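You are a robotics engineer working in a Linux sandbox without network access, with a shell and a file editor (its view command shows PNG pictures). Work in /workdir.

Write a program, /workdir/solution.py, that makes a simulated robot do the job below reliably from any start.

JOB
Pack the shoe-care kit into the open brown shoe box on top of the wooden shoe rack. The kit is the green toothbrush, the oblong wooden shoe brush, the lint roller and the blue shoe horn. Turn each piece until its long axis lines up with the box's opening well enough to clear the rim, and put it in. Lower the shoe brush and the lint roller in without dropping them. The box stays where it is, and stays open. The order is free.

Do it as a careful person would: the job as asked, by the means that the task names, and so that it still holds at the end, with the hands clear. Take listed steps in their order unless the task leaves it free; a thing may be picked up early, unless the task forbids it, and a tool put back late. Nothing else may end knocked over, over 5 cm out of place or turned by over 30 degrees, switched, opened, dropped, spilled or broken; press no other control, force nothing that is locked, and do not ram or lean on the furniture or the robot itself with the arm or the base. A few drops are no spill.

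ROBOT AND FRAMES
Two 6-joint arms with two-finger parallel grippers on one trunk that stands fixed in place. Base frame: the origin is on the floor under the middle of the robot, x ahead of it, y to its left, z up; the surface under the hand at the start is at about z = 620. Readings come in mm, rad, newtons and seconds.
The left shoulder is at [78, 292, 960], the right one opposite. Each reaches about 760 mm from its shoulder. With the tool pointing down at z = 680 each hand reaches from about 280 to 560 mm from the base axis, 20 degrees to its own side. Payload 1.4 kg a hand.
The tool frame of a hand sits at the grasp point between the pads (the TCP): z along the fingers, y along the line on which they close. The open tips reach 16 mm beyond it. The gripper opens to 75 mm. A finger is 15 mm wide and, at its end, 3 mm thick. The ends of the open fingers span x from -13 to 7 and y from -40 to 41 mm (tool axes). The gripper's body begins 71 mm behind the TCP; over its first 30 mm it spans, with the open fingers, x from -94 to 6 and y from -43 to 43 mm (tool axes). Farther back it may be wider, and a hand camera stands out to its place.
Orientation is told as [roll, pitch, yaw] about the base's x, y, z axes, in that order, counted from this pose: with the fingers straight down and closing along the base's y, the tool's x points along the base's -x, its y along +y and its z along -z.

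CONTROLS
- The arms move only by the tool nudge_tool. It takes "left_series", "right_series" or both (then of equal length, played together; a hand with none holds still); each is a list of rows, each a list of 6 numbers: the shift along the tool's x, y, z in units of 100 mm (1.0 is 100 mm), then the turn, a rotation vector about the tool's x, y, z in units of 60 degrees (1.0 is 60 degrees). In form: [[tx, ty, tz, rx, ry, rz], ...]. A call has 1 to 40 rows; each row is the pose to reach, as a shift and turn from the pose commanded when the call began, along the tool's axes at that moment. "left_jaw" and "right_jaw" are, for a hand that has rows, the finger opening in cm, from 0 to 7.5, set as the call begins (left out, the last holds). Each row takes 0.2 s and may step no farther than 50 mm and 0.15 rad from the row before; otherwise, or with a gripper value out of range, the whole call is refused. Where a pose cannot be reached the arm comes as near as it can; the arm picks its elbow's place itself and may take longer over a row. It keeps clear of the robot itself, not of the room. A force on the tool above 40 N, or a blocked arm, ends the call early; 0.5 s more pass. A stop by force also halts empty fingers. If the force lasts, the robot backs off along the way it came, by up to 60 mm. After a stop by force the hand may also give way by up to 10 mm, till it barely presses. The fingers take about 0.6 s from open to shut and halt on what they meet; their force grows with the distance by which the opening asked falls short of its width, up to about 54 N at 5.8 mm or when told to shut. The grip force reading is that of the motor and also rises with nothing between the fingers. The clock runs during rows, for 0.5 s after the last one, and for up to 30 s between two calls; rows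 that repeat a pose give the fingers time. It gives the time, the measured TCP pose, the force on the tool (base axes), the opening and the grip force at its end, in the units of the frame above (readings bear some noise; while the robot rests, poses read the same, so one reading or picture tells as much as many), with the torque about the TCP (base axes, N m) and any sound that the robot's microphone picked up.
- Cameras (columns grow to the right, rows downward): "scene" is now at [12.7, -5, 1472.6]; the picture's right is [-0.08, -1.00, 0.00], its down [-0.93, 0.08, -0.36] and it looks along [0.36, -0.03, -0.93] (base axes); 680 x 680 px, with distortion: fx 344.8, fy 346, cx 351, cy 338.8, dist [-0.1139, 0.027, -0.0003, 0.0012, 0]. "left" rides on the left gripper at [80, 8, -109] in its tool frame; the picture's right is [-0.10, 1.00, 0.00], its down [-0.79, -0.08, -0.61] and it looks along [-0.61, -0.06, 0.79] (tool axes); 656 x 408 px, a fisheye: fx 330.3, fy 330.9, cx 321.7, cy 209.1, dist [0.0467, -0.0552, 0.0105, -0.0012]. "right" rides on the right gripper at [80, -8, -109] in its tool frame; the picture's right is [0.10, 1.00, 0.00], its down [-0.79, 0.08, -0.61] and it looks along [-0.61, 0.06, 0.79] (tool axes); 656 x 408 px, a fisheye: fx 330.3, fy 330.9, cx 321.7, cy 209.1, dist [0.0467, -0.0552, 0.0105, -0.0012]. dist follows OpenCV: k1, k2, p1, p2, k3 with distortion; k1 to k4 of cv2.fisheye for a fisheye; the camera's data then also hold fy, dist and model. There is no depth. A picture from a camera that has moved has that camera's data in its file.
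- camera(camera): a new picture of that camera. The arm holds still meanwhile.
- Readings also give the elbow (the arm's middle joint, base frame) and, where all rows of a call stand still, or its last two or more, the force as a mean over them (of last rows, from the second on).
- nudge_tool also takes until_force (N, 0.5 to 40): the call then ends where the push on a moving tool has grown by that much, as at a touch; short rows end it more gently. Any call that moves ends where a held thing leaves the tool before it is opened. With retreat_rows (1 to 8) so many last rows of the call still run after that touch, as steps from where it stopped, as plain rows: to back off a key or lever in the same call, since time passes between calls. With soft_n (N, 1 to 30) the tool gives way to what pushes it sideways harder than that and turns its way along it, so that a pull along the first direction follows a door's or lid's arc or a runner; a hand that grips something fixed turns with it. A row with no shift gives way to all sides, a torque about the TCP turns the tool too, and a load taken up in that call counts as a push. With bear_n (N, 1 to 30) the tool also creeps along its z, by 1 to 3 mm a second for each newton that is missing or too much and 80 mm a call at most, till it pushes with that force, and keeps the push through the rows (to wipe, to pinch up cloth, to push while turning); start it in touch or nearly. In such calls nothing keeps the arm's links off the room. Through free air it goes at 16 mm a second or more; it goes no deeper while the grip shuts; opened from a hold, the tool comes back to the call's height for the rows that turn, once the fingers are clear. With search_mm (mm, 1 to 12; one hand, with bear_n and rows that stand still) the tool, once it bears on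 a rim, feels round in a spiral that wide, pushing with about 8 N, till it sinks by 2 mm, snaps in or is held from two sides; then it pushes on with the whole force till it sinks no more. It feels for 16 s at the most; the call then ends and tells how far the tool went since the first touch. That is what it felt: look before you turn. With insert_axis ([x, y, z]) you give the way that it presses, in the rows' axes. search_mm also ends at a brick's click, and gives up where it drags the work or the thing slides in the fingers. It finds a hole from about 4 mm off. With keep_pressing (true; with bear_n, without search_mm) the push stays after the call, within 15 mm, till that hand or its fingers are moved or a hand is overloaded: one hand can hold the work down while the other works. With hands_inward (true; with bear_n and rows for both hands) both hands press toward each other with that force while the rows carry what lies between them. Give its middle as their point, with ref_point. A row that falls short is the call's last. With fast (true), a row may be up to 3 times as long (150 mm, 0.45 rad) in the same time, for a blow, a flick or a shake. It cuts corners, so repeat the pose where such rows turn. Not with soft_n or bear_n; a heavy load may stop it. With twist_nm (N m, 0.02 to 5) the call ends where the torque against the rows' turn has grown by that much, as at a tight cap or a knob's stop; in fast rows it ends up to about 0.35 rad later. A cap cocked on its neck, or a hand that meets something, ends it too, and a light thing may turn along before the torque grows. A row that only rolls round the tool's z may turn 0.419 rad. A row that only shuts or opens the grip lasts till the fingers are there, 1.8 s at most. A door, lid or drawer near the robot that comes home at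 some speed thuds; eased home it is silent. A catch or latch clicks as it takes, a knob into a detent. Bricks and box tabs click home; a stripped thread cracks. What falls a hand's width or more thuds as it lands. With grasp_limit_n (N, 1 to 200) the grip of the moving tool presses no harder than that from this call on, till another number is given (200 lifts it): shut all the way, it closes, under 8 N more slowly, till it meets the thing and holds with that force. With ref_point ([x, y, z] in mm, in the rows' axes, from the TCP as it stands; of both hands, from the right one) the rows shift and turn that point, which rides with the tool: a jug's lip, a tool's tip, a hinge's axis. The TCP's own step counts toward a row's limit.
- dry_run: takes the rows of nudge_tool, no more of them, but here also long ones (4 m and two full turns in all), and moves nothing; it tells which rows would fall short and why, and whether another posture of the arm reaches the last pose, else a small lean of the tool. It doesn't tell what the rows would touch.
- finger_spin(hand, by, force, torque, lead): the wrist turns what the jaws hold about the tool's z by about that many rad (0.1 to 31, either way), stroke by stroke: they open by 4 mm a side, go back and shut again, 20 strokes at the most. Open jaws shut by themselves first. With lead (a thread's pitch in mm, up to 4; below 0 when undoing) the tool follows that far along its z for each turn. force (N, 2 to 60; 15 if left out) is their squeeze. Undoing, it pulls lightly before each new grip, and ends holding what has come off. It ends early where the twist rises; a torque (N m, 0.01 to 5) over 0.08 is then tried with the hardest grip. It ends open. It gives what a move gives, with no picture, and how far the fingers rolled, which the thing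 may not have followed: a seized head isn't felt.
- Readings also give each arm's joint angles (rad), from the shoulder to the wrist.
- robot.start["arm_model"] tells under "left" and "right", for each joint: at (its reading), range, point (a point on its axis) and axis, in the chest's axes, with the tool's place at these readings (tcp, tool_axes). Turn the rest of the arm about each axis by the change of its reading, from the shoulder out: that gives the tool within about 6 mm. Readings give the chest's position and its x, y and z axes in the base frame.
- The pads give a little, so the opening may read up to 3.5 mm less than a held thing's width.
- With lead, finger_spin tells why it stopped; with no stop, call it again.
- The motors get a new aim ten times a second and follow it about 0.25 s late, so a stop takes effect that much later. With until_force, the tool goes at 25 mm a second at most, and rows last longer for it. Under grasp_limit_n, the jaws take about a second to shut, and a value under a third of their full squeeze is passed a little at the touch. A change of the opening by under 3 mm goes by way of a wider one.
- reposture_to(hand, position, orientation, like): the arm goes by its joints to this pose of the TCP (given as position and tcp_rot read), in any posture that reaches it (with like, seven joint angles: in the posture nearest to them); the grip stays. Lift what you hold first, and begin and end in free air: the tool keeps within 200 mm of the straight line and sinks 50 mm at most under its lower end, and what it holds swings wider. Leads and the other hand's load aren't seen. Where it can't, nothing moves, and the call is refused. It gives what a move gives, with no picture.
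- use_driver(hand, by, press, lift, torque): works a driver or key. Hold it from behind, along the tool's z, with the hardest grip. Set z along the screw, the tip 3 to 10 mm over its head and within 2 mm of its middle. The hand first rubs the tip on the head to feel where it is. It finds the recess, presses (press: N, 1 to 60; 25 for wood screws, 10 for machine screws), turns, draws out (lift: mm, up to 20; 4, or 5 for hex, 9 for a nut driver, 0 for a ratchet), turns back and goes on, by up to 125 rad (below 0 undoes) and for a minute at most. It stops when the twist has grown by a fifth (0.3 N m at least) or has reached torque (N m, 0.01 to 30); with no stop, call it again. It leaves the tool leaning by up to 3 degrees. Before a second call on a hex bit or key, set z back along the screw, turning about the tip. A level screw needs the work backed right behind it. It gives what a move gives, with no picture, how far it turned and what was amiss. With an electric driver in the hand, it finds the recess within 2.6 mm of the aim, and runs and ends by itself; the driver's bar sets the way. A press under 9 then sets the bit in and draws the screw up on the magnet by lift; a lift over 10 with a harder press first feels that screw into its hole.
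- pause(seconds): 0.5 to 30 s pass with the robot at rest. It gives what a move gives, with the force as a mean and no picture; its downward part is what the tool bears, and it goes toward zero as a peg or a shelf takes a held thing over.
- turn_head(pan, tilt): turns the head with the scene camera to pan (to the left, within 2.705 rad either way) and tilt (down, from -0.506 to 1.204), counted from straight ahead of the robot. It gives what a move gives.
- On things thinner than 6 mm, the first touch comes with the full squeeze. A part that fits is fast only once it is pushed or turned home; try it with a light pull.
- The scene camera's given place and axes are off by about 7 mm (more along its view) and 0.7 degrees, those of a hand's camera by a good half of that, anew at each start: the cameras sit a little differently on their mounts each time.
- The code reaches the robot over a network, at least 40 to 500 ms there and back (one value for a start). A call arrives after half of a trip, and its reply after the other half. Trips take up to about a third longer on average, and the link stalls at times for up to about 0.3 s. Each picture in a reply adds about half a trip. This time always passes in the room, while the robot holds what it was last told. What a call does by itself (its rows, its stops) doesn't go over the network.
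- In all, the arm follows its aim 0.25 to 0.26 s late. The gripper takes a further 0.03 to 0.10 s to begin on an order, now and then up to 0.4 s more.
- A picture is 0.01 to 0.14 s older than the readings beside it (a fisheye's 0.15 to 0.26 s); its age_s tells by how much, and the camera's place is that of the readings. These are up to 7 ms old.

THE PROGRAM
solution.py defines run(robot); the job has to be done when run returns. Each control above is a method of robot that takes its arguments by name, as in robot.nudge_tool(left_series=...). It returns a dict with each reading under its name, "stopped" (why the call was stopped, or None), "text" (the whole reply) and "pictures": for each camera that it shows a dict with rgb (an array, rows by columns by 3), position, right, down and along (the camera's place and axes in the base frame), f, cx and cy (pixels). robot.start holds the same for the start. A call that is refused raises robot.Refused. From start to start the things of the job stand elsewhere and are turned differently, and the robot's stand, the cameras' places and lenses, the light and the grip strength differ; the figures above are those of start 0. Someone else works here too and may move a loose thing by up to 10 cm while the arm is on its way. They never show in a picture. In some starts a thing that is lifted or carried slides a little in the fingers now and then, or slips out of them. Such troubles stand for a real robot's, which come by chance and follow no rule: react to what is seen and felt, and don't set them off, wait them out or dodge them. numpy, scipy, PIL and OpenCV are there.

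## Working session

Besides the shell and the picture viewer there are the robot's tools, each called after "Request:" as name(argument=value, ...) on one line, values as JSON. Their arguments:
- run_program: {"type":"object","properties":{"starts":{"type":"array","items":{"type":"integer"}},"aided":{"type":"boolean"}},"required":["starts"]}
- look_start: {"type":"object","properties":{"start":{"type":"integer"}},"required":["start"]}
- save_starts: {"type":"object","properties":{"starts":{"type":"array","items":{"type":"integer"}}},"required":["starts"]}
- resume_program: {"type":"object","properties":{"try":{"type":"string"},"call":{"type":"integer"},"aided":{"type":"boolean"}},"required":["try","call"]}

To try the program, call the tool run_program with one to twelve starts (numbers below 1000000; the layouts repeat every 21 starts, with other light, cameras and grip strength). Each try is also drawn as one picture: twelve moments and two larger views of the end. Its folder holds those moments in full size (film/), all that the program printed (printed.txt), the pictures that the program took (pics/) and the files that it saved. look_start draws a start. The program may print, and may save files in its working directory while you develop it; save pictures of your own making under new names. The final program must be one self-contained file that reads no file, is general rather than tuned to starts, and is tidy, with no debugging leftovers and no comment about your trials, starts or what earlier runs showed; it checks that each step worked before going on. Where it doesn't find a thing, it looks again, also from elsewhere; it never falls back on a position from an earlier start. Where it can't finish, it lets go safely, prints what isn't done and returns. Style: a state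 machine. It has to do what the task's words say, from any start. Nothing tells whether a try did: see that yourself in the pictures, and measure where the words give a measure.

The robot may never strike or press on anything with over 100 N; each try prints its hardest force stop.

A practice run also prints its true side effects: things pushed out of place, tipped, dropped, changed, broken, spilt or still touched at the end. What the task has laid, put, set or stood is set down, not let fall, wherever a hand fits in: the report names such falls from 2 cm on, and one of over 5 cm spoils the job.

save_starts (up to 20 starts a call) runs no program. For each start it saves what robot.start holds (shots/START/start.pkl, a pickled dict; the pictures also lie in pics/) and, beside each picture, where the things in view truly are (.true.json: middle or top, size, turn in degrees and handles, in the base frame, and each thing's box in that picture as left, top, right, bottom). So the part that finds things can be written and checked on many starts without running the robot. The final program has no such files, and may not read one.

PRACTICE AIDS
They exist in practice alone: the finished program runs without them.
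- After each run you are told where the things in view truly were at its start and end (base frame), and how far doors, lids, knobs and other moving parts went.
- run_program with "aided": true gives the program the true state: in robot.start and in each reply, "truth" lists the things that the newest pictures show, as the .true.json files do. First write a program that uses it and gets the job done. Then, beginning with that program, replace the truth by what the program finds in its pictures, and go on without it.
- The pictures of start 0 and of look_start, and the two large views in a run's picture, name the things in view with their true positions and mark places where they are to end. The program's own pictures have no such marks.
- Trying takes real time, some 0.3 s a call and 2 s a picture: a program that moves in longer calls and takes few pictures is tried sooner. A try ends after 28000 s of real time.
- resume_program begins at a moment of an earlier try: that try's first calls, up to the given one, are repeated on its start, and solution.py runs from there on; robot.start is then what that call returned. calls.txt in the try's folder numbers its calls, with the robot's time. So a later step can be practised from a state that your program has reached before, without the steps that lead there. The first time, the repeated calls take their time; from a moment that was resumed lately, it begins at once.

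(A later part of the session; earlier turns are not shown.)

View /tmp/sheet0.png

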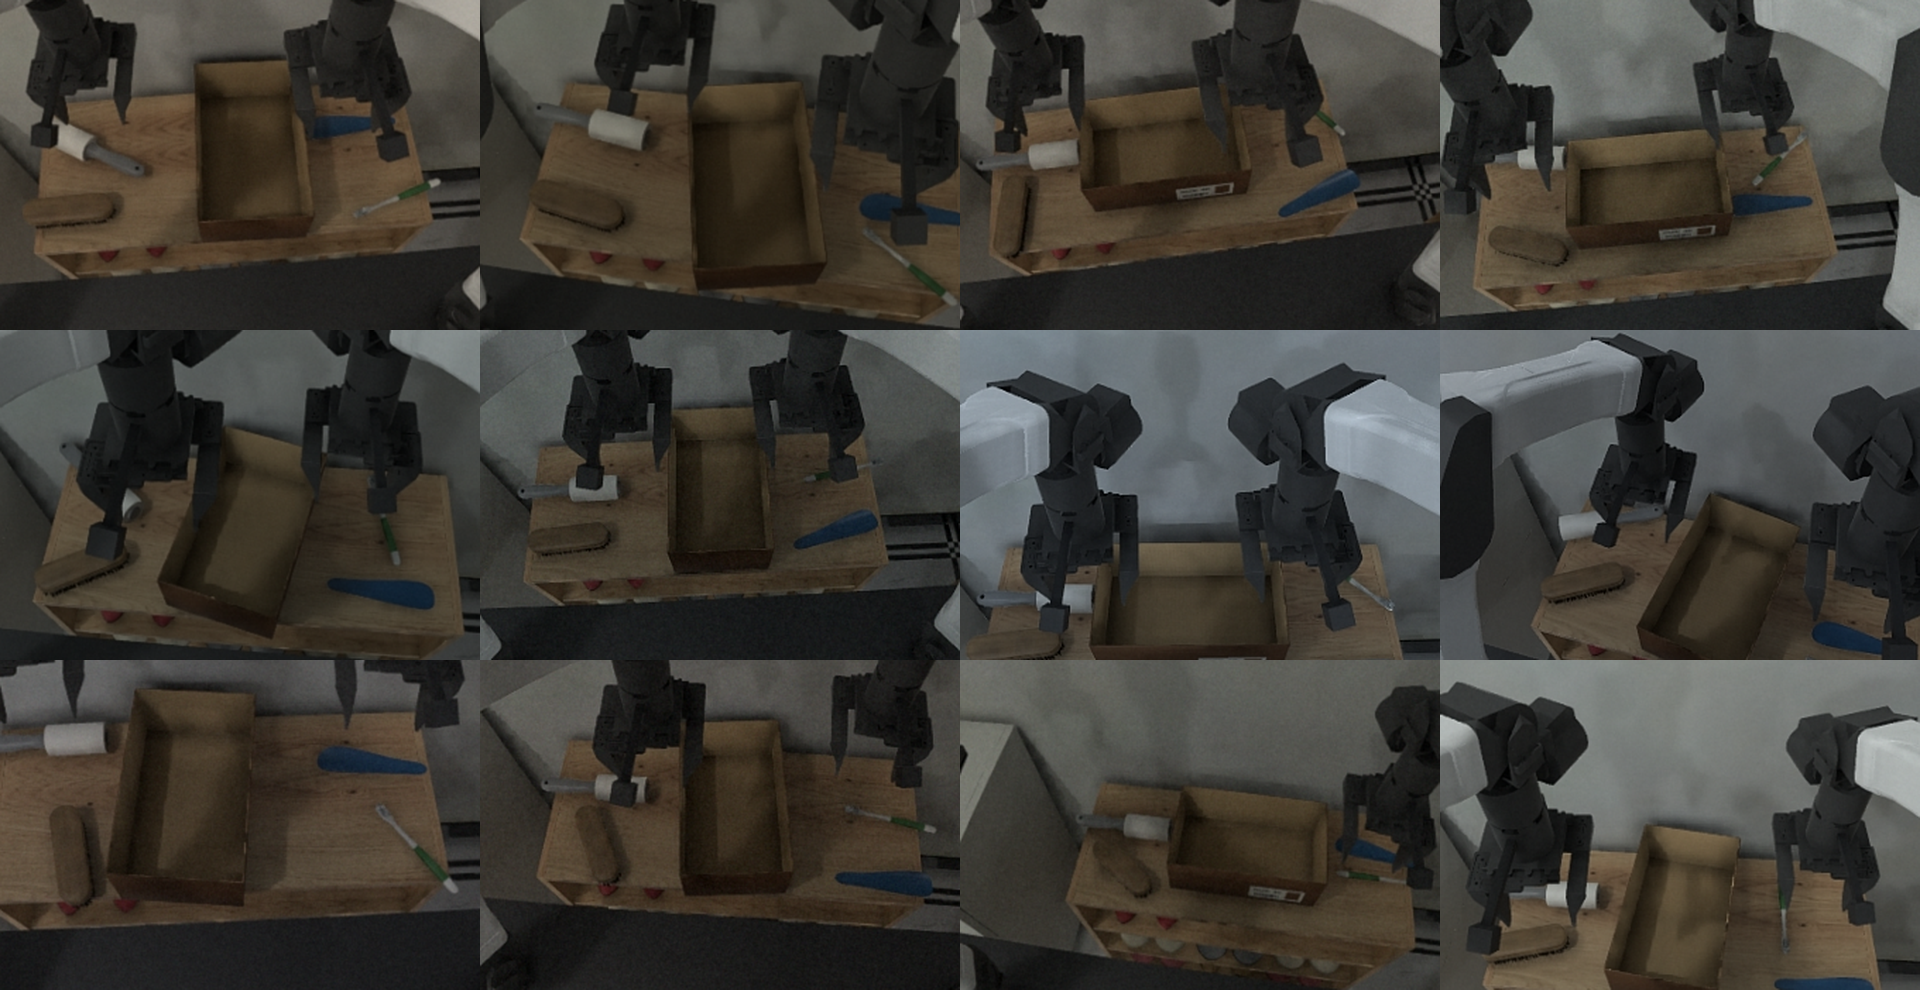

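View /tmp/sheet1.png

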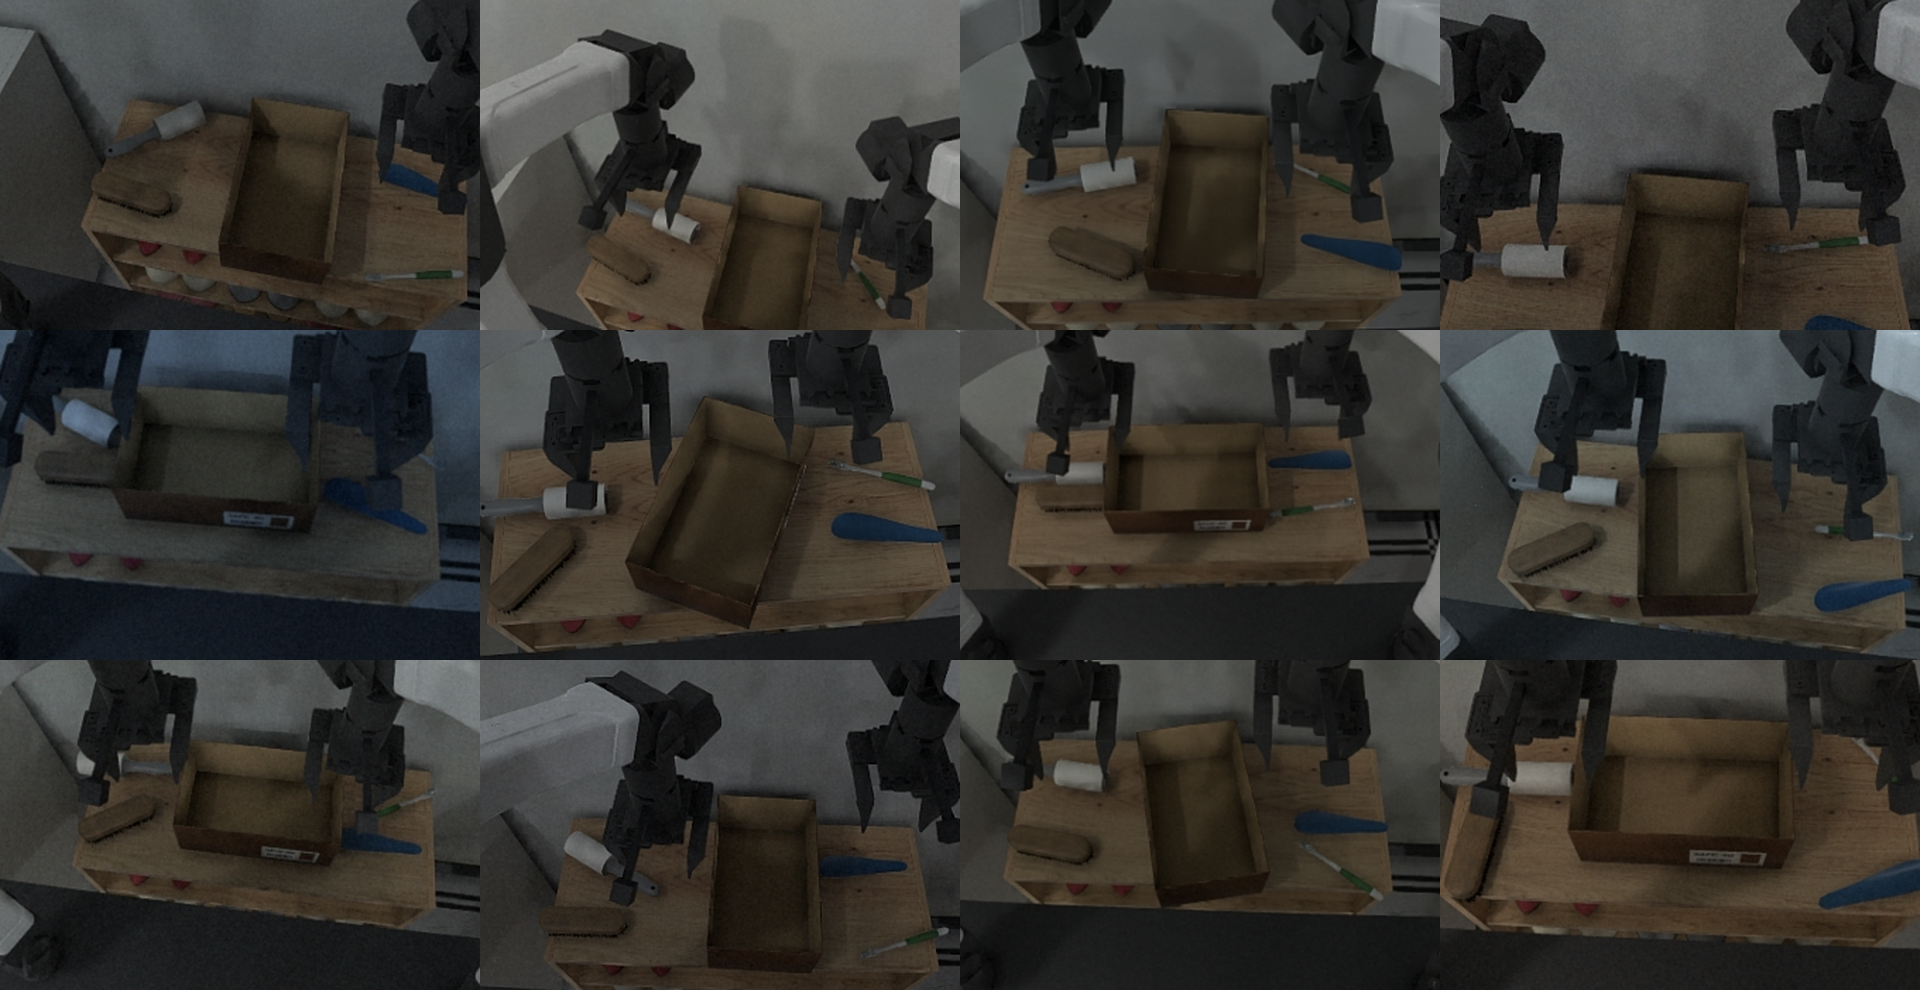

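```bash
cd /workdir; python3 -c "
import json,pickle
for i in range(10,24):
    t=json.load(open(f'shots/{i}/pics/000_scene.true.json'))
    s=pickle.load(open(f'shots/{i}/start.pkl','rb'))
    print(i, s['left_position'], s['right_position'], s['head pan, tilt'], s['pictures']['scene']['f'],s['pictures']['left']['f'])
    for th in sorted(t['things'],key=lambda a:a['name']):
        if 'size' in th: print('    ',th['name'],th['centre'],th['yaw'],th['tilt'],th['foot_top_z'])
        else: print('    ',th)
for i in range(0,40):
    s=pickle.load(open(f'shots/{i}/start.pkl','rb'))
    p=s['pictures']
    print(i,s['left_tcp_rot'],s['right_tcp_rot'],s['chest position'],p['scene']['f'],p['scene']['rgb'].shape,p['left']['f'],p['left']['rgb'].shape,p['scene']['dist'][:2])
" | cut -c1-200
```

```text
10 [274.9, 444.7, 989.0] [340.2, -199.1, 927.3] [0.143, 1.087] 303.7 330.3
     bunch of keys [392.0, 690.0, 803.0] -60.0 0 [800.0, 807.0]
     lint roller [513.0, 255.0, 646.0] -90.0 0 [620.0, 671.0]
     {'name': 'right low cupboard door', 'centre': [231.0, 712.0, 640.0], 'handles': [[184.0, 863.0, 670.0]], 'moves': 'turns', 'axis': [0.0, 0.0, 1.0], 'pivot': [222.0, 511.0, 640.0], 'now': 0.0, 'sh
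     shoe box [480.0, -30.0, 678.0] -90.0 0 [620.0, 736.0]
     shoe brush [407.0, 234.0, 641.0] 54.0 0 [620.0, 661.0]
     shoe horn [531.0, -326.0, 628.0] 172.0 0 [620.0, 636.0]
     toothbrush [470.0, -330.0, 628.0] -90.0 0 [620.0, 637.0]
11 [283.2, 178.9, 996.9] [362.1, -157.3, 927.7] [0.058, 0.965] 345.7 330.3
     lint roller [513.0, 305.0, 646.0] -90.0 0 [620.0, 671.0]
     shoe box [467.0, 33.0, 678.0] 173.0 0 [620.0, 736.0]
     shoe brush [401.0, 323.0, 641.0] 105.0 0 [620.0, 661.0]
     shoe horn [353.0, -247.0, 628.0] -4.0 0 [620.0, 636.0]
     toothbrush [516.0, -177.0, 628.0] 180.0 0 [620.0, 637.0]
12 [257.9, 470.3, 986.7] [362.0, -154.0, 927.4] [0.201, 1.091] 338.8 330.3
     bunch of keys [392.0, 740.0, 803.0] -60.0 0 [800.0, 807.0]
     lint roller [547.0, 304.0, 646.0] -49.0 0 [620.0, 671.0]
     shoe box [454.0, 12.0, 678.0] 0.0 0 [620.0, 736.0]
     shoe brush [399.0, 308.0, 641.0] -97.0 0 [620.0, 661.0]
     shoe horn [544.0, -263.0, 628.0] 170.0 0 [620.0, 636.0]
     toothbrush [349.0, -254.0, 628.0] 103.0 0 [620.0, 637.0]
13 [315.9, 236.9, 969.4] [317.6, -99.4, 927.7] [0.307, 0.96] 301.0 330.3
     lint roller [496.0, 339.0, 646.0] -99.0 0 [620.0, 671.0]
     shoe box [426.0, 55.0, 678.0] 3.0 0 [620.0, 736.0]
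     shoe brush [366.0, 377.0, 641.0] 76.0 0 [620.0, 661.0]
     shoe horn [335.0, -205.0, 628.0] 25.0 0 [620.0, 636.0]
     toothbrush [498.0, -150.0, 628.0] 42.0 0 [620.0, 637.0]
14 [365.3, 152.8, 928.2] [304.4, -136.1, 968.4] [-0.012, 1.084] 356.8 330.3
     lint roller [501.0, 236.0, 646.0] -80.0 0 [620.0, 671.0]
     shoe box [435.0, -14.0, 678.0] -6.0 0 [620.0, 736.0]
     shoe brush [351.0, 198.0, 641.0] -112.0 0 [620.0, 661.0]
     shoe horn [359.0, -273.0, 628.0] -17.0 0 [620.0, 636.0]
     toothbrush [516.0, -229.0, 628.0] 60.0 0 [620.0, 637.0]
15 [341.5, 199.5, 927.4] [362.4, -152.8, 949.5] [0.012, 0.99] 413.9 330.3
     lint roller [463.0, 305.0, 646.0] -90.0 0 [620.0, 671.0]
     shoe box [416.0, 13.0, 678.0] -5.0 0 [620.0, 736.0]
     shoe brush [313.0, 308.0, 641.0] 94.0 0 [620.0, 661.0]
     shoe horn [346.0, -277.0, 628.0] 169.0 0 [620.0, 636.0]
     toothbrush [515.0, -222.0, 628.0] 97.0 0 [620.0, 637.0]
16 [278.7, 183.4, 1012.4] [260.9, -75.5, 1001.0] [0.075, 1.201] 381.6 330.3
     lint roller [524.0, 359.0, 646.0] -115.0 0 [620.0, 671.0]
     shoe box [430.0, 69.0, 678.0] -90.0 0 [620.0, 736.0]
     shoe brush [410.0, 308.0, 641.0] -90.0 0 [620.0, 661.0]
     shoe horn [389.0, -196.0, 628.0] 159.0 0 [620.0, 636.0]
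     toothbrush [523.0, -238.0, 628.0] -118.0 0 [620.0, 637.0]
17 [326.0, 75.6, 949.2] [361.0, -157.1, 927.5] [-0.091, 1.126] 399.8 330.3
     lint roller [463.0, 255.0, 646.0] -90.0 0 [620.0, 671.0]
     shoe box [411.0, -48.0, 678.0] -25.0 0 [620.0, 736.0]
     shoe brush [349.0, 266.0, 641.0] 134.0 0 [620.0, 661.0]
     shoe horn [372.0, -317.0, 628.0] 170.0 0 [620.0, 636.0]
     toothbrush [481.0, -329.0, 628.0] 70.0 0 [620.0, 637.0]
18 [360.6, 156.3, 927.2] [359.8, -162.4, 950.9] [-0.014, 1.201] 313.0 330.3
     lint roller [463.0, 305.0, 646.0] -90.0 0 [620.0, 671.0]
     shoe box [430.0, 19.0, 678.0] -90.0 0 [620.0, 736.0]
     shoe brush [410.0, 258.0, 641.0] -90.0 0 [620.0, 661.0]
     shoe horn [495.0, -253.0, 628.0] 0.0 0 [620.0, 636.0]
     toothbrush [384.0, -246.0, 628.0] -81.0 0 [620.0, 637.0]
19 [303.3, 137.4, 1010.3] [314.5, -111.3, 948.7] [0.131, 1.124] 353.3 330.3
     lint roller [463.0, 305.0, 646.0] -90.0 0 [620.0, 671.0]
     shoe box [404.0, 42.0, 678.0] -171.0 0 [620.0, 736.0]
     shoe brush [332.0, 296.0, 641.0] 123.0 0 [620.0, 661.0]
     shoe horn [330.0, -279.0, 628.0] -161.0 0 [620.0, 636.0]
     toothbrush [451.0, -280.0, 628.0] -88.0 0 [620.0, 637.0]
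20 [288.1, 168.1, 994.0] [317.6, -98.3, 928.0] [0.124, 1.201] 313.5 330.3
     lint roller [504.0, 318.0, 646.0] 91.0 0 [620.0, 671.0]
     shoe box [430.0, 20.0, 678.0] -90.0 0 [620.0, 736.0]
     shoe brush [376.0, 314.0, 641.0] 123.0 0 [620.0, 661.0]
     shoe horn [395.0, -233.0, 628.0] -180.0 0 [620.0, 636.0]
     toothbrush [491.0, -279.0, 628.0] -60.0 0 [620.0, 637.0]
21 [316.2, 98.7, 927.3] [364.9, -211.7, 974.5] [0.023, 1.056] 336.8 330.3
     lint roller [461.0, 230.0, 646.0] 60.0 0 [620.0, 671.0]
     shoe box [421.0, -67.0, 678.0] 178.0 0 [620.0, 736.0]
     shoe brush [343.0, 274.0, 641.0] -89.0 0 [620.0, 661.0]
     shoe horn [487.0, -281.0, 628.0] -175.0 0 [620.0, 636.0]
     toothbrush [325.0, -344.0, 628.0] 107.0 0 [620.0, 637.0]
22 [292.8, 159.9, 989.4] [314.5, -108.1, 981.8] [0.031, 1.201] 330.1 330.3
     lint roller [495.0, 317.0, 646.0] -99.0 0 [620.0, 671.0]
     shoe box [396.0, 19.0, 678.0] -169.0 0 [620.0, 736.0]
     shoe brush [336.0, 303.0, 641.0] -99.0 0 [620.0, 661.0]
     shoe horn [404.0, -264.0, 628.0] -180.0 0 [620.0, 636.0]
     toothbrush [310.0, -254.0, 628.0] 54.0 0 [620.0, 637.0]
23 [300.2, 147.6, 963.0] [303.7, -138.0, 969.7] [0.044, 1.201] 418.3 330.3
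     lint roller [463.0, 305.0, 646.0] -90.0 0 [620.0, 671.0]
     shoe box [430.0, 20.0, 678.0] -90.0 0 [620.0, 736.0]
     shoe brush [341.0, 338.0, 641.0] -7.0 0 [620.0, 661.0]
     shoe horn [310.0, -281.0, 628.0] 18.0 0 [620.0, 636.0]
     toothbrush [517.0, -310.0, 628.0] 37.0 0 [620.0, 637.0]
0 [0.01, 0.002, -0.002] [0.009, -0.002, -0.004] [0.2, 0.1, 959.9] 344.8 (680, 680, 3) 330.3 (408, 656, 3) [-0.1139  0.027 ]
1 [-0.012, -0.004, -0.002] [0.009, 0.002, 0.0] [-0.1, 0.0, 960.2] 388.2 (680, 680, 3) 330.3 (408, 656, 3) [-0.1139  0.027 ]
2 [0.0, 0.0, -0.002] [0.011, 0.0, 0.0] [0.0, -0.2, 960.1] 316.6 (680, 680, 3) 330.3 (408, 656, 3) [-0.1139  0.027 ]
3 [0.0, -0.005, -0.003] [0.007, -0.001, 0.0] [-0.2, -0.1, 960.0] 312.6 (680, 680, 3) 330.3 (408, 656, 3) [-0.1139  0.027 ]
4 [-0.007, 0.004, -0.004] [0.016, -0.007, 0.002] [-0.2, -0.0, 960.1] 366.9 (680, 680, 3) 330.3 (408, 656, 3) [-0.1139  0.027 ]
5 [-0.007, -0.002, -0.005] [0.007, -0.002, 0.002] [-0.0, -0.0, 960.1] 317.7 (680, 680, 3) 330.3 (408, 656, 3) [-0.1139  0.027 ]
6 [-0.01, 0.0, 0.0] [0.007, 0.0, 0.0] [0.1, -0.1, 960.0] 364.3 (680, 680, 3) 330.3 (408, 656, 3) [-0.1139  0.027 ]
7 [0.004, -0.007, -0.004] [0.011, 0.0, 0.002] [-0.1, -0.0, 960.0] 331.9 (680, 680, 3) 330.3 (408, 656, 3) [-0.1139  0.027 ]
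8 [0.006, -0.007, -0.002] [0.011, 0.0, 0.002] [-0.0, 0.0, 960.0] 399.1 (680, 680, 3) 330.3 (408, 656, 3) [-0.1139  0.027 ]
9 [0.004, -0.005, -0.003] [0.009, -0.001, 0.002] [0.0, -0.0, 960.1] 332.2 (680, 680, 3) 330.3 (408, 656, 3) [-0.1139  0.027 ]
10 [0.01, 0.002, 0.002] [0.01, -0.002, 0.0] [-0.1, 0.1, 960.0] 303.7 (680, 680, 3) 330.3 (408, 656, 3) [-0.1139  0.027 ]
11 [0.005, -0.003, 0.0] [0.01, -0.004, 0.002] [-0.1, -0.0, 960.2] 345.7 (680, 680, 3) 330.3 (408, 656, 3) [-0.1139  0.027 ]
12 [0.012, 0.002, 0.002] [0.007, 0.005, 0.0] [0.1, -0.1, 960.1] 338.8 (680, 680, 3) 330.3 (408, 656, 3) [-0.1139  0.027 ]
13 [0.005, -0.002, 0.0] [0.01, 0.0, 0.002] [-0.1, 0.0, 960.1] 301.0 (680, 680, 3) 330.3 (408, 656, 3) [-0.1139  0.027 ]
14 [0.002, -0.009, -0.002] [0.009, -0.001, -0.002] [0.0, 0.1, 960.0] 356.8 (680, 680, 3) 330.3 (408, 656, 3) [-0.1139  0.027 ]
15 [0.005, -0.002, 0.0] [0.009, 0.0, 0.002] [-0.0, -0.2, 960.0] 413.9 (680, 680, 3) 330.3 (408, 656, 3) [-0.1139  0.027 ]
16 [-0.002, 0.003, 0.002] [0.008, 0.002, 0.0] [-0.2, 0.0, 960.0] 381.6 (680, 680, 3) 330.3 (408, 656, 3) [-0.1139  0.027 ]
17 [0.003, -0.005, -0.002] [0.007, 0.002, 0.0] [-0.0, 0.1, 960.1] 399.8 (680, 680, 3) 330.3 (408, 656, 3) [-0.1139  0.027 ]
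18 [0.012, 0.01, -0.002] [0.009, -0.002, -0.002] [-0.1, -0.0, 960.1] 313.0 (680, 680, 3) 330.3 (408, 656, 3) [-0.1139  0.027 ]
19 [0.002, 0.0, -0.007] [0.009, -0.002, 0.0] [-0.1, 0.1, 959.8] 353.3 (680, 680, 3) 330.3 (408, 656, 3) [-0.1139  0.027 ]
20 [-0.004, 0.004, 0.002] [0.009, 0.002, 0.004] [-0.1, 0.0, 960.0] 313.5 (680, 680, 3) 330.3 (408, 656, 3) [-0.1139  0.027 ]
21 [0.005, 0.012, -0.002] [0.007, -0.002, -0.002] [-0.0, -0.1, 960.0] 336.8 (680, 680, 3) 330.3 (408, 656, 3) [-0.1139  0.027 ]
22 [-0.011, 0.0, 0.0] [0.009, 0.002, 0.002] [0.0, 0.2, 960.1] 330.1 (680, 680, 3) 330.3 (408, 656, 3) [-0.1139  0.027 ]
23 [0.005, -0.006, -0.003] [0.009, -0.002, -0.002] [0.0, -0.0, 959.9] 418.3 (680, 680, 3) 330.3 (408, 656, 3) [-0.1139  0.027 ]
24 [-0.012, -0.003, -0.005] [0.007, -0.003, 0.001] [0.1, 0.1, 960.0] 308.3 (680, 680, 3) 330.3 (408, 656, 3) [-0.1139  0.027 ]
25 [-0.009, 0.0, -0.005] [0.016, -0.007, 0.002] [0.0, -0.0, 959.9] 349.5 (680, 680, 3) 330.3 (408, 656, 3) [-0.1139  0.027 ]
26 [0.002, -0.007, -0.004] [0.007, -0.002, -0.002] [0.0, 0.1, 960.0] 401.4 (680, 680, 3) 330.3 (408, 656, 3) [-0.1139  0.027 ]
27 [-0.01, -0.003, -0.002] [0.007, 0.0, 0.001] [-0.0, 0.0, 960.1] 397.7 (680, 680, 3) 330.3 (408, 656, 3) [-0.1139  0.027 ]
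28 [0.003, -0.006, -0.005] [0.0, -0.011, 0.002] [-0.0, 0.2, 960.0] 395.5 (680, 680, 3) 330.3 (408, 656, 3) [-0.1139  0.027 ]
29 [0.003, -0.007, -0.004] [0.01, 0.001, 0.004] [0.1, 0.1, 960.1] 350.9 (680, 680, 3) 330.3 (408, 656, 3) [-0.1139  0.027 ]
30 [-0.007, 0.004, 0.0] [0.007, 0.0, 0.004] [-0.2, 0.0, 960.2] 316.0 (680, 680, 3) 330.3 (408, 656, 3) [-0.1139  0.027 ]
31 [-0.005, -0.002, -0.004] [0.011, 0.0, 0.0] [0.0, -0.1, 959.9] 305.2 (680, 680, 3) 330.3 (408, 656, 3) [-0.1139  0.027 ]
32 [-0.009, 0.003, 0.0] [0.011, 0.0, 0.002] [0.0, -0.1, 960.0] 341.0 (680, 680, 3) 330.3 (408, 656, 3) [-0.1139  0.027 ]
33 [0.002, -0.007, -0.005] [0.005, 0.005, 0.0] [0.0, 0.0, 959.9] 351.4 (680, 680, 3) 330.3 (408, 656, 3) [-0.1139  0.027 ]
34 [-0.007, 0.002, -0.002] [0.011, 0.0, 0.0] [-0.1, -0.0, 960.1] 406.0 (680, 680, 3) 330.3 (408, 656, 3) [-0.1139  0.027 ]
35 [-0.011, 0.0, -0.005] [0.009, -0.002, -0.002] [0.2, 0.2, 959.9] 305.8 (680, 680, 3) 330.3 (408, 656, 3) [-0.1139  0.027 ]
36 [0.005, -0.004, -0.002] [0.008, 0.0, 0.004] [-0.0, -0.0, 960.0] 305.2 (680, 680, 3) 330.3 (408, 656, 3) [-0.1139  0.027 ]
37 [0.0, 0.009, 0.002] [0.009, 0.0, 0.002] [0.0, -0.1, 960.1] 303.2 (680, 680, 3) 330.3 (408, 656, 3) [-0.1139  0.027 ]
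38 [-0.007, 0.001, -0.005] [0.007, 0.002, 0.0] [-0.1, 0.3, 960.1] 405.9 (680, 680, 3) 330.3 (408, 656, 3) [-0.1139  0.027 ]
39 [0.011, -0.002, 0.0] [0.014, -0.005, -0.002] [0.0, 0.1, 959.9] 392.7 (680, 680, 3) 330.3 (408, 656, 3) [-0.1139  0.027 ]
```

View /workdir/shots/10/pics/000_scene.png

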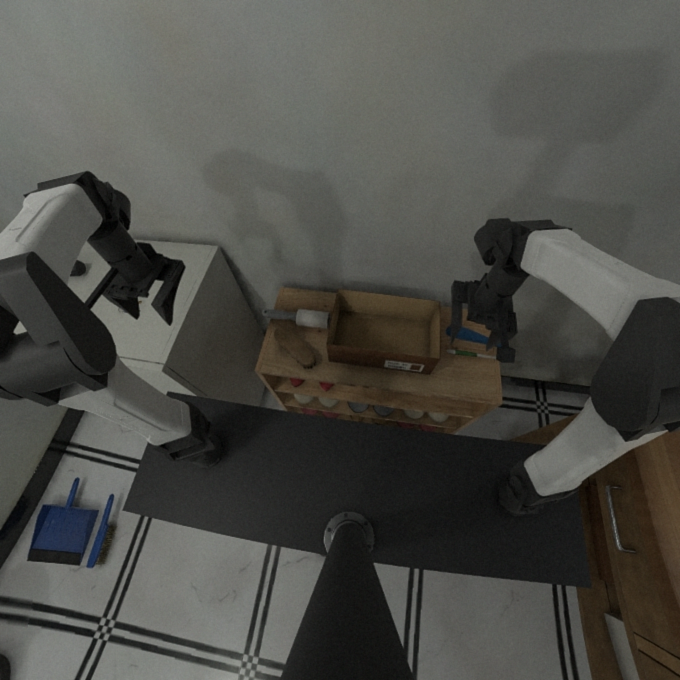

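```bash
mkdir -p /workdir/dev; cd /workdir/dev; cat > geo.py <<'EOF'
import numpy as np, cv2, json, pickle
from scipy.spatial.transform import Rotation as Rot
def cam_axes(p): return np.array([p['right'],p['down'],p['along']],float)
def project(p,P,R=None,C=None):
    R=cam_axes(p) if R is None else R
    C=np.asarray(p['position'],float) if C is None else C
    q=(np.asarray(P,float)-C)@R.T
    d=p['dist']
    if p['model']=='fisheye':
        r=np.hypot(q[...,0],q[...,1]); th=np.arctan2(r,q[...,2]); t2=th*th
        s=th*(1+t2*(d[0]+t2*(d[1]+t2*(d[2]+t2*d[3]))))/np.maximum(r,1e-9)
        x,y=q[...,0]*s,q[...,1]*s
    else:
        x,y=q[...,0]/q[...,2],q[...,1]/q[...,2]; r2=x*x+y*y
        k=1+r2*(d[0]+r2*(d[1]+r2*d[4]))
        x,y=x*k+2*d[2]*x*y+d[3]*(r2+2*x*x), y*k+d[2]*(r2+2*y*y)+2*d[3]*x*y
    return np.stack([p['cx']+p['f']*x,p['cy']+p['fy']*y],-1)
def rays(p,uv,R=None):
    R=cam_axes(p) if R is None else R
    uv=np.asarray(uv,float).reshape(-1,1,2)
    K=np.array([[p['f'],0,p['cx']],[0,p['fy'],p['cy']],[0,0,1.]])
    if p['model']=='fisheye': n=cv2.fisheye.undistortPoints(uv,K,np.array(p['dist'],float))
    else: n=cv2.undistortPointsIter(uv,K,np.array(p['dist'],float),None,None,(3,50,1e-9))
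    n=n.reshape(-1,2); d=np.c_[n,np.ones(len(n))]@R
    return d/np.linalg.norm(d,axis=1,keepdims=True)
def onplane(p,uv,z):
    d=rays(p,uv); C=np.asarray(p['position'],float)
    return C+d*((z-C[2])/d[:,2:3])
def ortho(p,z,x0=200,x1=700,y0=-500,y1=550,s=1.0):
    xs=np.arange(x1,x0,-s); ys=np.arange(y1,y0,-s)
    X,Y=np.meshgrid(xs,ys,indexing='ij')
    uv=project(p,np.stack([X,Y,np.full_like(X,z)],-1)).astype(np.float32)
    return cv2.remap(p['rgb'],uv[...,0],uv[...,1],cv2.INTER_CUBIC)
def start(i): return pickle.load(open(f'/workdir/shots/{i}/start.pkl','rb'))
def truth(i,c='scene'): return {t['name']:t for t in json.load(open(f'/workdir/shots/{i}/pics/000_{c}.true.json'))['things']}
EOF
python3 -c "
from geo import *
ims=[]
for i in (10,12,8,3):
    s=start(i); o=ortho(s['pictures']['scene'],620.,200.,700.,-500.,600.,1.25)
    o=np.clip(o.astype(float)*1.8,0,255).astype(np.uint8).copy()
    for x in range(200,701,100): cv2.line(o,(0,int((700-x)/1.25)),(12,int((700-x)/1.25)),(255,255,0),1); cv2.putText(o,str(x),(14,int((700-x)/1.25)+4),0,.4,(255,255,0))
    for y in range(-500,601,100): cv2.line(o,(int((600-y)/1.25),0),(int((600-y)/1.25),12),(255,255,0),1); cv2.putText(o,str(y),(int((600-y)/1.25)-10,24),0,.4,(255,255,0))
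    ims.append(o)
cv2.imwrite('/tmp/a.png',np.vstack([np.hstack(ims[:2]),np.hstack(ims[2:])])[...,::-1])
s=start(10);p=s['pictures']['scene']
print(onplane(p,[[220,247],[165,364]],800))
"; cat /workdir/shots/10/pics/000_scene.true.json
```

```text
[[635.95672151 511.77477435 800.        ]
 [236.5007432  516.64032007 800.        ]]
{"time_s": 0.0, "things": [{"name": "shoe brush", "centre": [407.0, 234.0, 641.0], "size": [165.0, 50.0, 42.0], "yaw": 54.0, "tilt": 0, "foot_top_z": [620.0, 661.0], "box": [274, 326, 317, 369]}, {"name": "shoe box", "centre": [480.0, -30.0, 678.0], "size": [311.0, 191.0, 116.0], "yaw": -90.0, "tilt": 0, "foot_top_z": [620.0, 736.0], "box": [326, 289, 440, 375]}, {"name": "lint roller", "centre": [513.0, 255.0, 646.0], "size": [217.0, 51.0, 51.0], "yaw": -90.0, "tilt": 0, "foot_top_z": [620.0, 671.0], "handles": [[513.0, 311.0, 646.0]], "box": [262, 308, 331, 328]}, {"name": "shoe horn", "centre": [531.0, -326.0, 628.0], "size": [49.0, 190.0, 16.0], "yaw": 172.0, "tilt": 0, "foot_top_z": [620.0, 636.0], "box": [445, 326, 501, 347]}, {"name": "toothbrush", "centre": [470.0, -330.0, 628.0], "size": [190.0, 15.0, 17.0], "yaw": -90.0, "tilt": 0, "foot_top_z": [620.0, 637.0], "handles": [[470.0, -292.0, 624.0]], "box": [447, 349, 496, 360]}, {"name": "bunch of keys", "centre": [392.0, 690.0, 803.0], "size": [70.0, 64.0, 7.0], "yaw": -60.0, "tilt": 0, "foot_top_z": [800.0, 807.0]}, {"name": "right low cupboard door", "centre": [231.0, 712.0, 640.0], "handles": [[184.0, 863.0, 670.0]], "moves": "turns", "axis": [0.0, 0.0, 1.0], "pivot": [222.0, 511.0, 640.0], "now": 0.0, "shut_open": [0.0, 108.0], "box": [119, 357, 208, 398]}]}
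```

View /tmp/a.png

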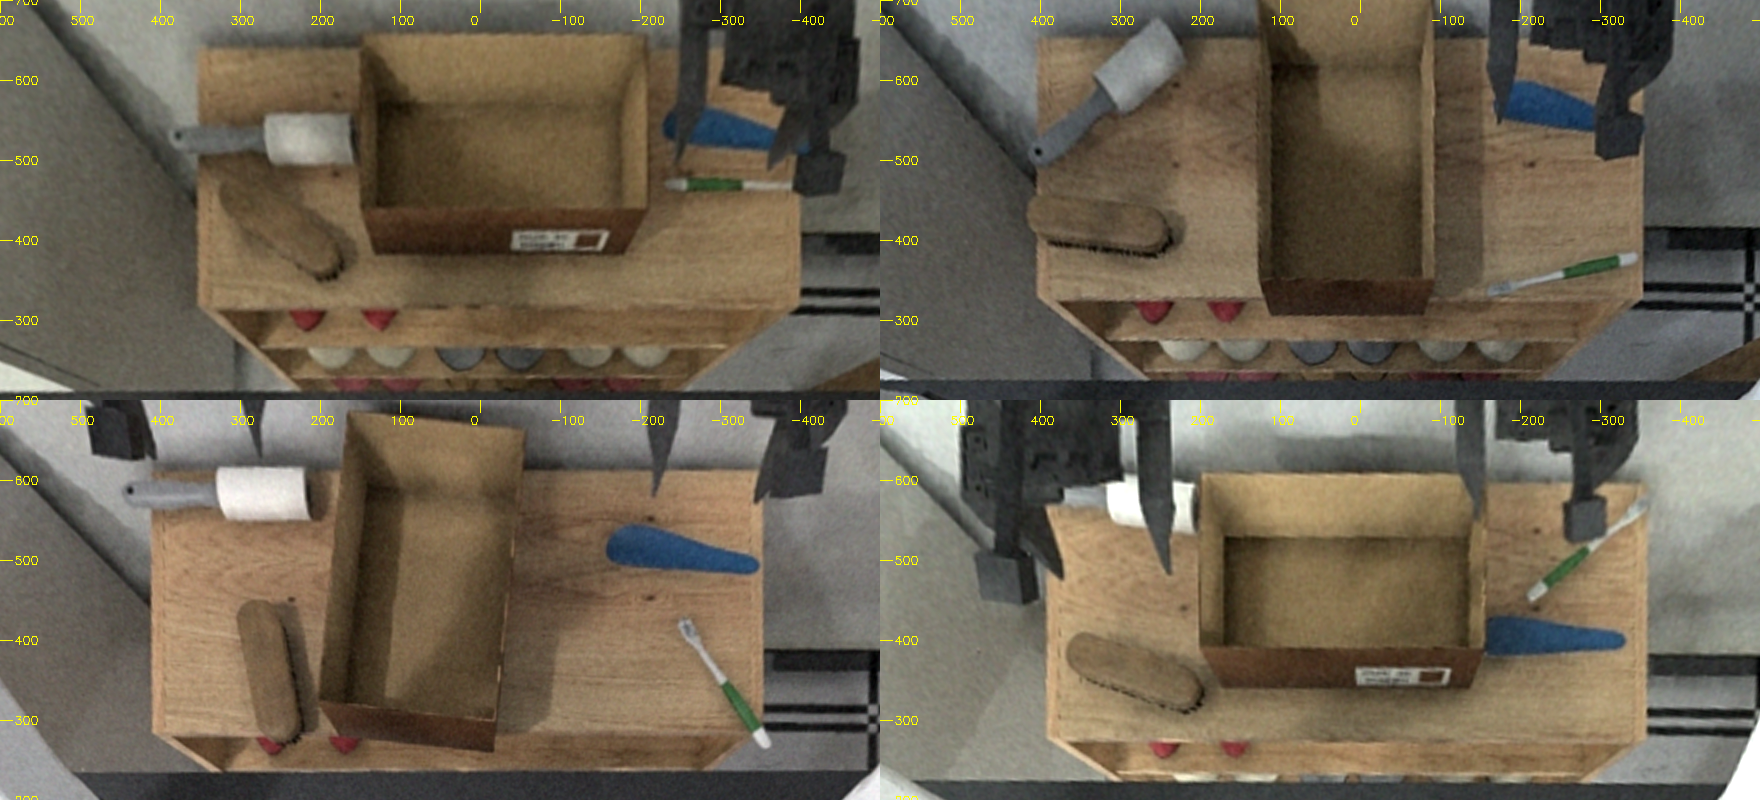

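```bash
cd /workdir; cat > solution.py <<'EOF'
import numpy as np, pickle, os, time
from scipy.spatial.transform import Rotation as Rot
R0=np.diag([-1.,1.,-1.])
def pose(r,h): return np.array(r[h+'_position'],float), Rot.from_euler('xyz',r[h+'_tcp_rot']).as_matrix()@R0
def run(robot):
    log=[]
    S={'r':robot.start}
    print(os.getcwd(), os.listdir('.'), [m for m in dir(robot) if not m.startswith('_')])
    print({k:v for k,v in robot.start.items() if k=='truth'})
    def keep(tag,r):
        log.append((tag,r)); 
        if 'left_position' in r: S['r']=r
        return r
    def go(h,p,rpy,jaw=None,**kw):
        p0,Ra=pose(S['r'],h); Rb=Rot.from_euler('xyz',rpy).as_matrix()@R0
        d=Ra.T@(np.array(p)-p0); w=Rot.from_matrix(Ra.T@Rb).as_rotvec()
        n=int(max(1,np.ceil(np.linalg.norm(d)/35),np.ceil(np.linalg.norm(w)/.12)))
        rows=[list(d*k/n/100)+list(w*k/n/(np.pi/3)) for k in range(1,n+1)]
        a={h+'_series':rows}
        if jaw is not None: a[h+'_jaw']=jaw
        t=time.time()
        r=keep('go',robot.nudge_tool(**a,**kw))
        print('go',h,p,rpy,'->',r[h+'_position'],r[h+'_tcp_rot'],r[h+'_wrist_force'],r['stopped'],r['t'],list(r['pictures']),round(time.time()-t,2))
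        return r
    def cam(c):
        t=time.time()
        r=keep('cam',robot.camera(camera=c)); print('cam',c,list(r.keys()),list(r['pictures']),time.time()-t); return r
    r=go('left',[280,430,960],[0,0,0]); print(r['text'])
    r=go('right',[280,-430,960],[0,0,0])
    r=keep('head',robot.turn_head(pan=0,tilt=1.1)); print(r['text'], list(r['pictures']))
    r=cam('scene'); print(r['text'])
    r=robot.dry_run(left_series=[[-1,0,1,0,0,0],[-2,0,2,0,0,0],[-3,0,2.5,0,0,0],[-4,0,2.5,0,0,0]]); print(r)
    go('left',[400,150,860],[0,0,0]); cam('left'); cam('scene')
    go('left',[400,50,860],[0,0,-1.57]); cam('left'); cam('scene')
    go('left',[400,150,860],[0,0,0]); cam('left')
    go('left',[400,250,800],[0,0,1.2]); cam('left'); cam('scene')
    go('left',[380,250,860],[0,0,0]); 
    go('right',[380,-100,900],[0,0,0]); 
    go('right',[380,-100,900],[0,0,1.0]); 
    go('right',[380,-60,900],[0.6,0,1.0]); cam('right'); cam('scene')
    pickle.dump(log,open('log.pkl','wb'))
EOF
```

```text
(no output)
```

Request:
run_program(starts=[0], aided=true)

```text
start 0: the program ran to its end; ended at 30 s after 22 calls; force stops 0; side effects: none; picture: runs/003_start0/film.png
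truly, at the start (base frame, mm): shoe brush middle [343.0, 274.0, 641.0], turned -89.0 degrees; shoe box middle [421.0, -67.0, 678.0], turned 178.0 degrees; lint roller middle [461.0, 230.0, 646.0], turned 60.0 degrees; shoe horn middle [487.0, -281.0, 628.0], turned -176.0 degrees; toothbrush middle [325.0, -344.0, 628.0], turned 107.0 degrees
truly, at the end (base frame, mm): shoe brush middle [343.0, 274.0, 641.0], turned -89.0 degrees; shoe box middle [421.0, -67.0, 678.0], turned 178.0 degrees; lint roller middle [461.0, 230.0, 646.0], turned 60.0 degrees; shoe horn middle [487.0, -281.0, 628.0], turned -176.0 degrees; toothbrush middle [325.0, -344.0, 628.0], turned 107.0 degrees; heeled shoe middle [422.0, 254.0, 472.0], turned 180.0 degrees; heeled shoe middle [422.0, 142.0, 472.0], turned 180.0 degrees; bunch of keys middle [342.0, 690.0, 803.0], turned -60.0 degrees
truly, parts that move: right low cupboard door turns from 0 (shut) to 108 (open) degrees: 0 at the start, 0 to 0 on the way, 0 at the end
p_z': [620.0, 671.0], 'handles': [[433.0, 181.0, 646.0]]}, {'name': 'shoe horn', 'centre': [487.0, -281.0, 628.0], 'size': [49.0, 190.0, 16.0], 'yaw': -176.0, 'tilt': 0, 'foot_top_z': [620.0, 636.0]}, {'name': 'toothbrush', 'centre': [325.0, -344.0, 628.0], 'size': [190.0, 15.0, 17.0], 'yaw': 107.0, 'tilt': 0, 'foot_top_z': [620.0, 637.0], 'handles': [[336.0, -380.0, 624.0]]}, {'name': 'bunch of keys', 'centre': [342.0, 690.0, 803.0], 'size': [70.0, 64.0, 7.0], 'yaw': -60.0, 'tilt': 0, 'foot_top_z': [800.0, 807.0]}, {'name': 'right low cupboard door', 'centre': [181.0, 712.0, 640.0], 'handles': [[134.0, 863.0, 670.0]], 'moves': 'turns', 'axis': [0.0, 0.0, 1.0], 'pivot': [172.0, 511.0, 640.0], 'now': 0.0, 'shut_open': [0.0, 108.0]}], 'pictures': {}}
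go left [400, 150, 860] [0, 0, 0] -> [396.7, 144.9, 866.4] [-0.01, -0.005, -0.009] [-7.7, 3.7, 0.2] None 8.8 [] 1.75
cam left ['stopped', 'text', 'taken', 'truth', 'pictures'] ['left'] 1.2117986679077148
cam scene ['stopped', 'text', 'taken', 'truth', 'pictures'] ['scene'] 1.1659939289093018
go left [400, 50, 860] [0, 0, -1.57] -> [402.2, 53.2, 861.6] [0.002, -0.009, -1.558] [-0.4, 0.9, 1.1] None 12.6 [] 2.4
cam left ['stopped', 'text', 'taken', 'truth', 'pictures'] ['left'] 1.2229483127593994
cam scene ['stopped', 'text', 'taken', 'truth', 'pictures'] ['scene'] 1.0704996585845947
go left [400, 150, 860] [0, 0, 0] -> [399.4, 147.2, 853.8] [0.009, 0.016, -0.014] [0.6, -0.9, -0.9] None 16.2 [] 2.18
cam left ['stopped', 'text', 'taken', 'truth', 'pictures'] ['left'] 1.188628911972046
go left [400, 250, 800] [0, 0, 1.2] -> [399.1, 249.5, 799.4] [-0.002, 0.002, 1.201] [4.6, -1.6, -0.9] None 19.2 [] 3.48
cam left ['stopped', 'text', 'taken', 'truth', 'pictures'] ['left'] 1.79958176612854
cam scene ['stopped', 'text', 'taken', 'truth', 'pictures'] ['scene'] 1.1530396938323975
go left [380, 250, 860] [0, 0, 0] -> [379.1, 253.1, 860.2] [-0.002, 0.004, 0.017] [-4.1, 1.5, -2.2] None 22.4 [] 1.96
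go right [380, -100, 900] [0, 0, 0] -> [380.1, -96.2, 903.7] [0.014, -0.011, 0.003] [-6.9, -3.0, -1.5] None 25.2 [] 1.78
go right [380, -100, 900] [0, 0, 1.0] -> [383.9, -101.4, 901.1] [0.0, 0.0, 0.988] [0.6, 0.3, 0.4] None 27.7 [] 2.14
go right [380, -60, 900] [0.6, 0, 1.0] -> [376.0, -71.1, 898.6] [0.436, 0.005, 1.005] [-7.5, -2.5, -1.4] None 29.3 [] 0.97
cam right ['stopped', 'text', 'taken', 'truth', 'pictures'] ['right'] 1.3852310180664062
cam scene ['stopped', 'text', 'taken', 'truth', 'pictures'] ['scene'] 1.168036699295044
```

```bash
cd /workdir; ls runs/003_start0 runs/003_start0/*/; cut -c1-600 runs/003_start0/printed.txt | head -50; head -8 runs/003_start0/calls.txt | cut -c1-300
```

```text
runs/003_start0:
calls.txt
film
film.png
log.pkl
pics
printed.txt
solution.py

runs/003_start0/film/:
00_0s.png
01_6s.png
02_6s.png
03_6s.png
04_9s.png
05_13s.png
06_19s.png
07_20s.png
08_25s.png
09_25s.png
10_30s.png
11_30s.png

runs/003_start0/pics/:
000_left.json
000_left.png
000_right.json
000_right.png
000_scene.json
000_scene.png
005_scene.json
005_scene.png
008_left.json
008_left.png
009_scene.json
009_scene.png
011_left.json
011_left.png
012_scene.json
012_scene.png
014_left.json
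014_left.png
017_left.json
017_left.png
018_scene.json
018_scene.png
024_right.json
024_right.png
025_scene.json
025_scene.png
/workdir/runs/003_start0 ['.link', 'solution.py', 'printed.txt', 'pics'] ['Refused', 'start']
{'truth': [{'name': 'shoe brush', 'centre': [343.0, 274.0, 641.0], 'size': [165.0, 50.0, 42.0], 'yaw': -89.0, 'tilt': 0, 'foot_top_z': [620.0, 661.0]}, {'name': 'shoe box', 'centre': [421.0, -67.0, 678.0], 'size': [311.0, 191.0, 116.0], 'yaw': 178.0, 'tilt': 0, 'foot_top_z': [620.0, 736.0]}, {'name': 'lint roller', 'centre': [461.0, 230.0, 646.0], 'size': [217.0, 51.0, 51.0], 'yaw': 60.0, 'tilt': 0, 'foot_top_z': [620.0, 671.0], 'handles': [[433.0, 181.0, 646.0]]}, {'name': 'shoe horn', 'centre': [487.0, -281.0, 628.0], 'size': [49.0, 190.0, 16.0], 'yaw': -176.0, 'tilt': 0, 'foot_top_z': [620.
go left [280, 430, 960] [0, 0, 0] -> [279.6, 431.4, 959.5] [0.012, 0.004, 0.005] [-3.9, -2.3, -1.7] None 2.4 [] 1.93
t: 2.4
left_position: [279.6, 431.4, 959.5]
left_tcp_rot: [0.012, 0.004, 0.005]
left_wrist_force: [-3.9, -2.3, -1.7]
left_torque: [0.06, -0.01, 0.04]
left_width: 75.0
left_finger_force: 0.1
left_joint angles: [-0.456, 0.087, 0.0, 1.817, 1.236, 1.585, -0.452]
left_elbow: [99.1, 319.1, 1222.9]
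right_position: [293.5, -159.7, 972.9]
right_tcp_rot: [0.009, -0.002, -0.004]
right_wrist_force: [-0.7, -0.8, 0.1]
right_torque: [0.02, 0.02, 0.02]
right_width: 75.0
right_finger_force: 0.1
right_joint angles: [0.464, 0.143, 0.0, 1.7, 1.293, 1.564, 0.468]
right_elbow: [111.1, -274.0, 1221.0]
left joints allow a turn about the tool's z of: [1.571, -2.618]
chest position: [0.2, 0.1, 959.9]
chest axes: [[1.0, 0.0, 0.0], [0.0, 1.0, 0.0], [0.0, 0.0, 1.0]]
head pan, tilt: [-0.084, 1.201]
go right [280, -430, 960] [0, 0, 0] -> [278.6, -430.1, 959.6] [-0.004, 0.009, 0.001] [-4.1, 3.3, -1.7] None 4.6 [] 1.45
t: 5.8
left_position: [279.8, 431.5, 959.6]
left_tcp_rot: [0.014, 0.003, 0.004]
left_wrist_force: [-3.3, -1.9, -1.2]
left_torque: [0.06, 0.0, 0.06]
left_width: 75.0
left_finger_force: 0.2
left_joint angles: [-0.456, 0.087, 0.0, 1.817, 1.236, 1.585, -0.452]
left_elbow: [99.1, 319.1, 1222.9]
right_position: [279.0, -430.4, 959.5]
right_tcp_rot: [-0.005, 0.009, 0.001]
right_wrist_force: [-3.0, 1.9, -1.1]
right_torque: [-0.03, 0.05, -0.05]
right_width: 75.0
right_finger_force: 0.0
right_joint angles: [-0.456, 0.091, 0.0, 1.813, 1.243, 1.58, -0.457]
right_elbow: [98.9, -319.0, 1223.0]
chest position: [0.2, 0.1, 959.9]
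chest axes: [[1.0, 0.0, 0.0], [0.0, 1.0, 0.0], [0.0, 0.0, 1.0]]
head pan, tilt: [0.0, 1.101] []
cam scene ['stopped', 'text', 'taken', 'truth', 'pictures'] ['scene'] 2.062145233154297
taken
{'stopped': None, 'text': "left hand would fall short: row 3, 4 (row 3: the arm can't take that pose from this posture; short by 49.0 mm and 0.0 rad; no clear posture reaches the last pose from here)", 'left hand would fall short': "row 3, 4 (row 3: the arm can't take that pose from this posture; short by 49.0 mm and 0.0 rad; no clear posture reaches the last pose from here)", 'truth': [{'name': 'shoe brush', 'centre': [343.0, 274.0, 641.0], 'size': [165.0, 50.0, 42.0], 'yaw': -89.0, 'tilt': 0, 'foot_top_z': [620.0, 661.0]}, {'name': 'shoe box', 'centre': [421.0, -67.0, 678.0], 'size': [311.0,
go left [400, 150, 860] [0, 0, 0] -> [396.7, 144.9, 866.4] [-0.01, -0.005, -0.009] [-7.7, 3.7, 0.2] None 8.8 [] 1.75
cam left ['stopped', 'text', 'taken', 'truth', 'pictures'] ['left'] 1.2117986679077148
1 2.4 s nudge_tool
2 4.6 s nudge_tool
3 5.8 s turn_head
4 5.9 s camera
5 6.1 s dry_run
6 8.8 s nudge_tool
7 9.0 s camera
8 9.1 s camera
```

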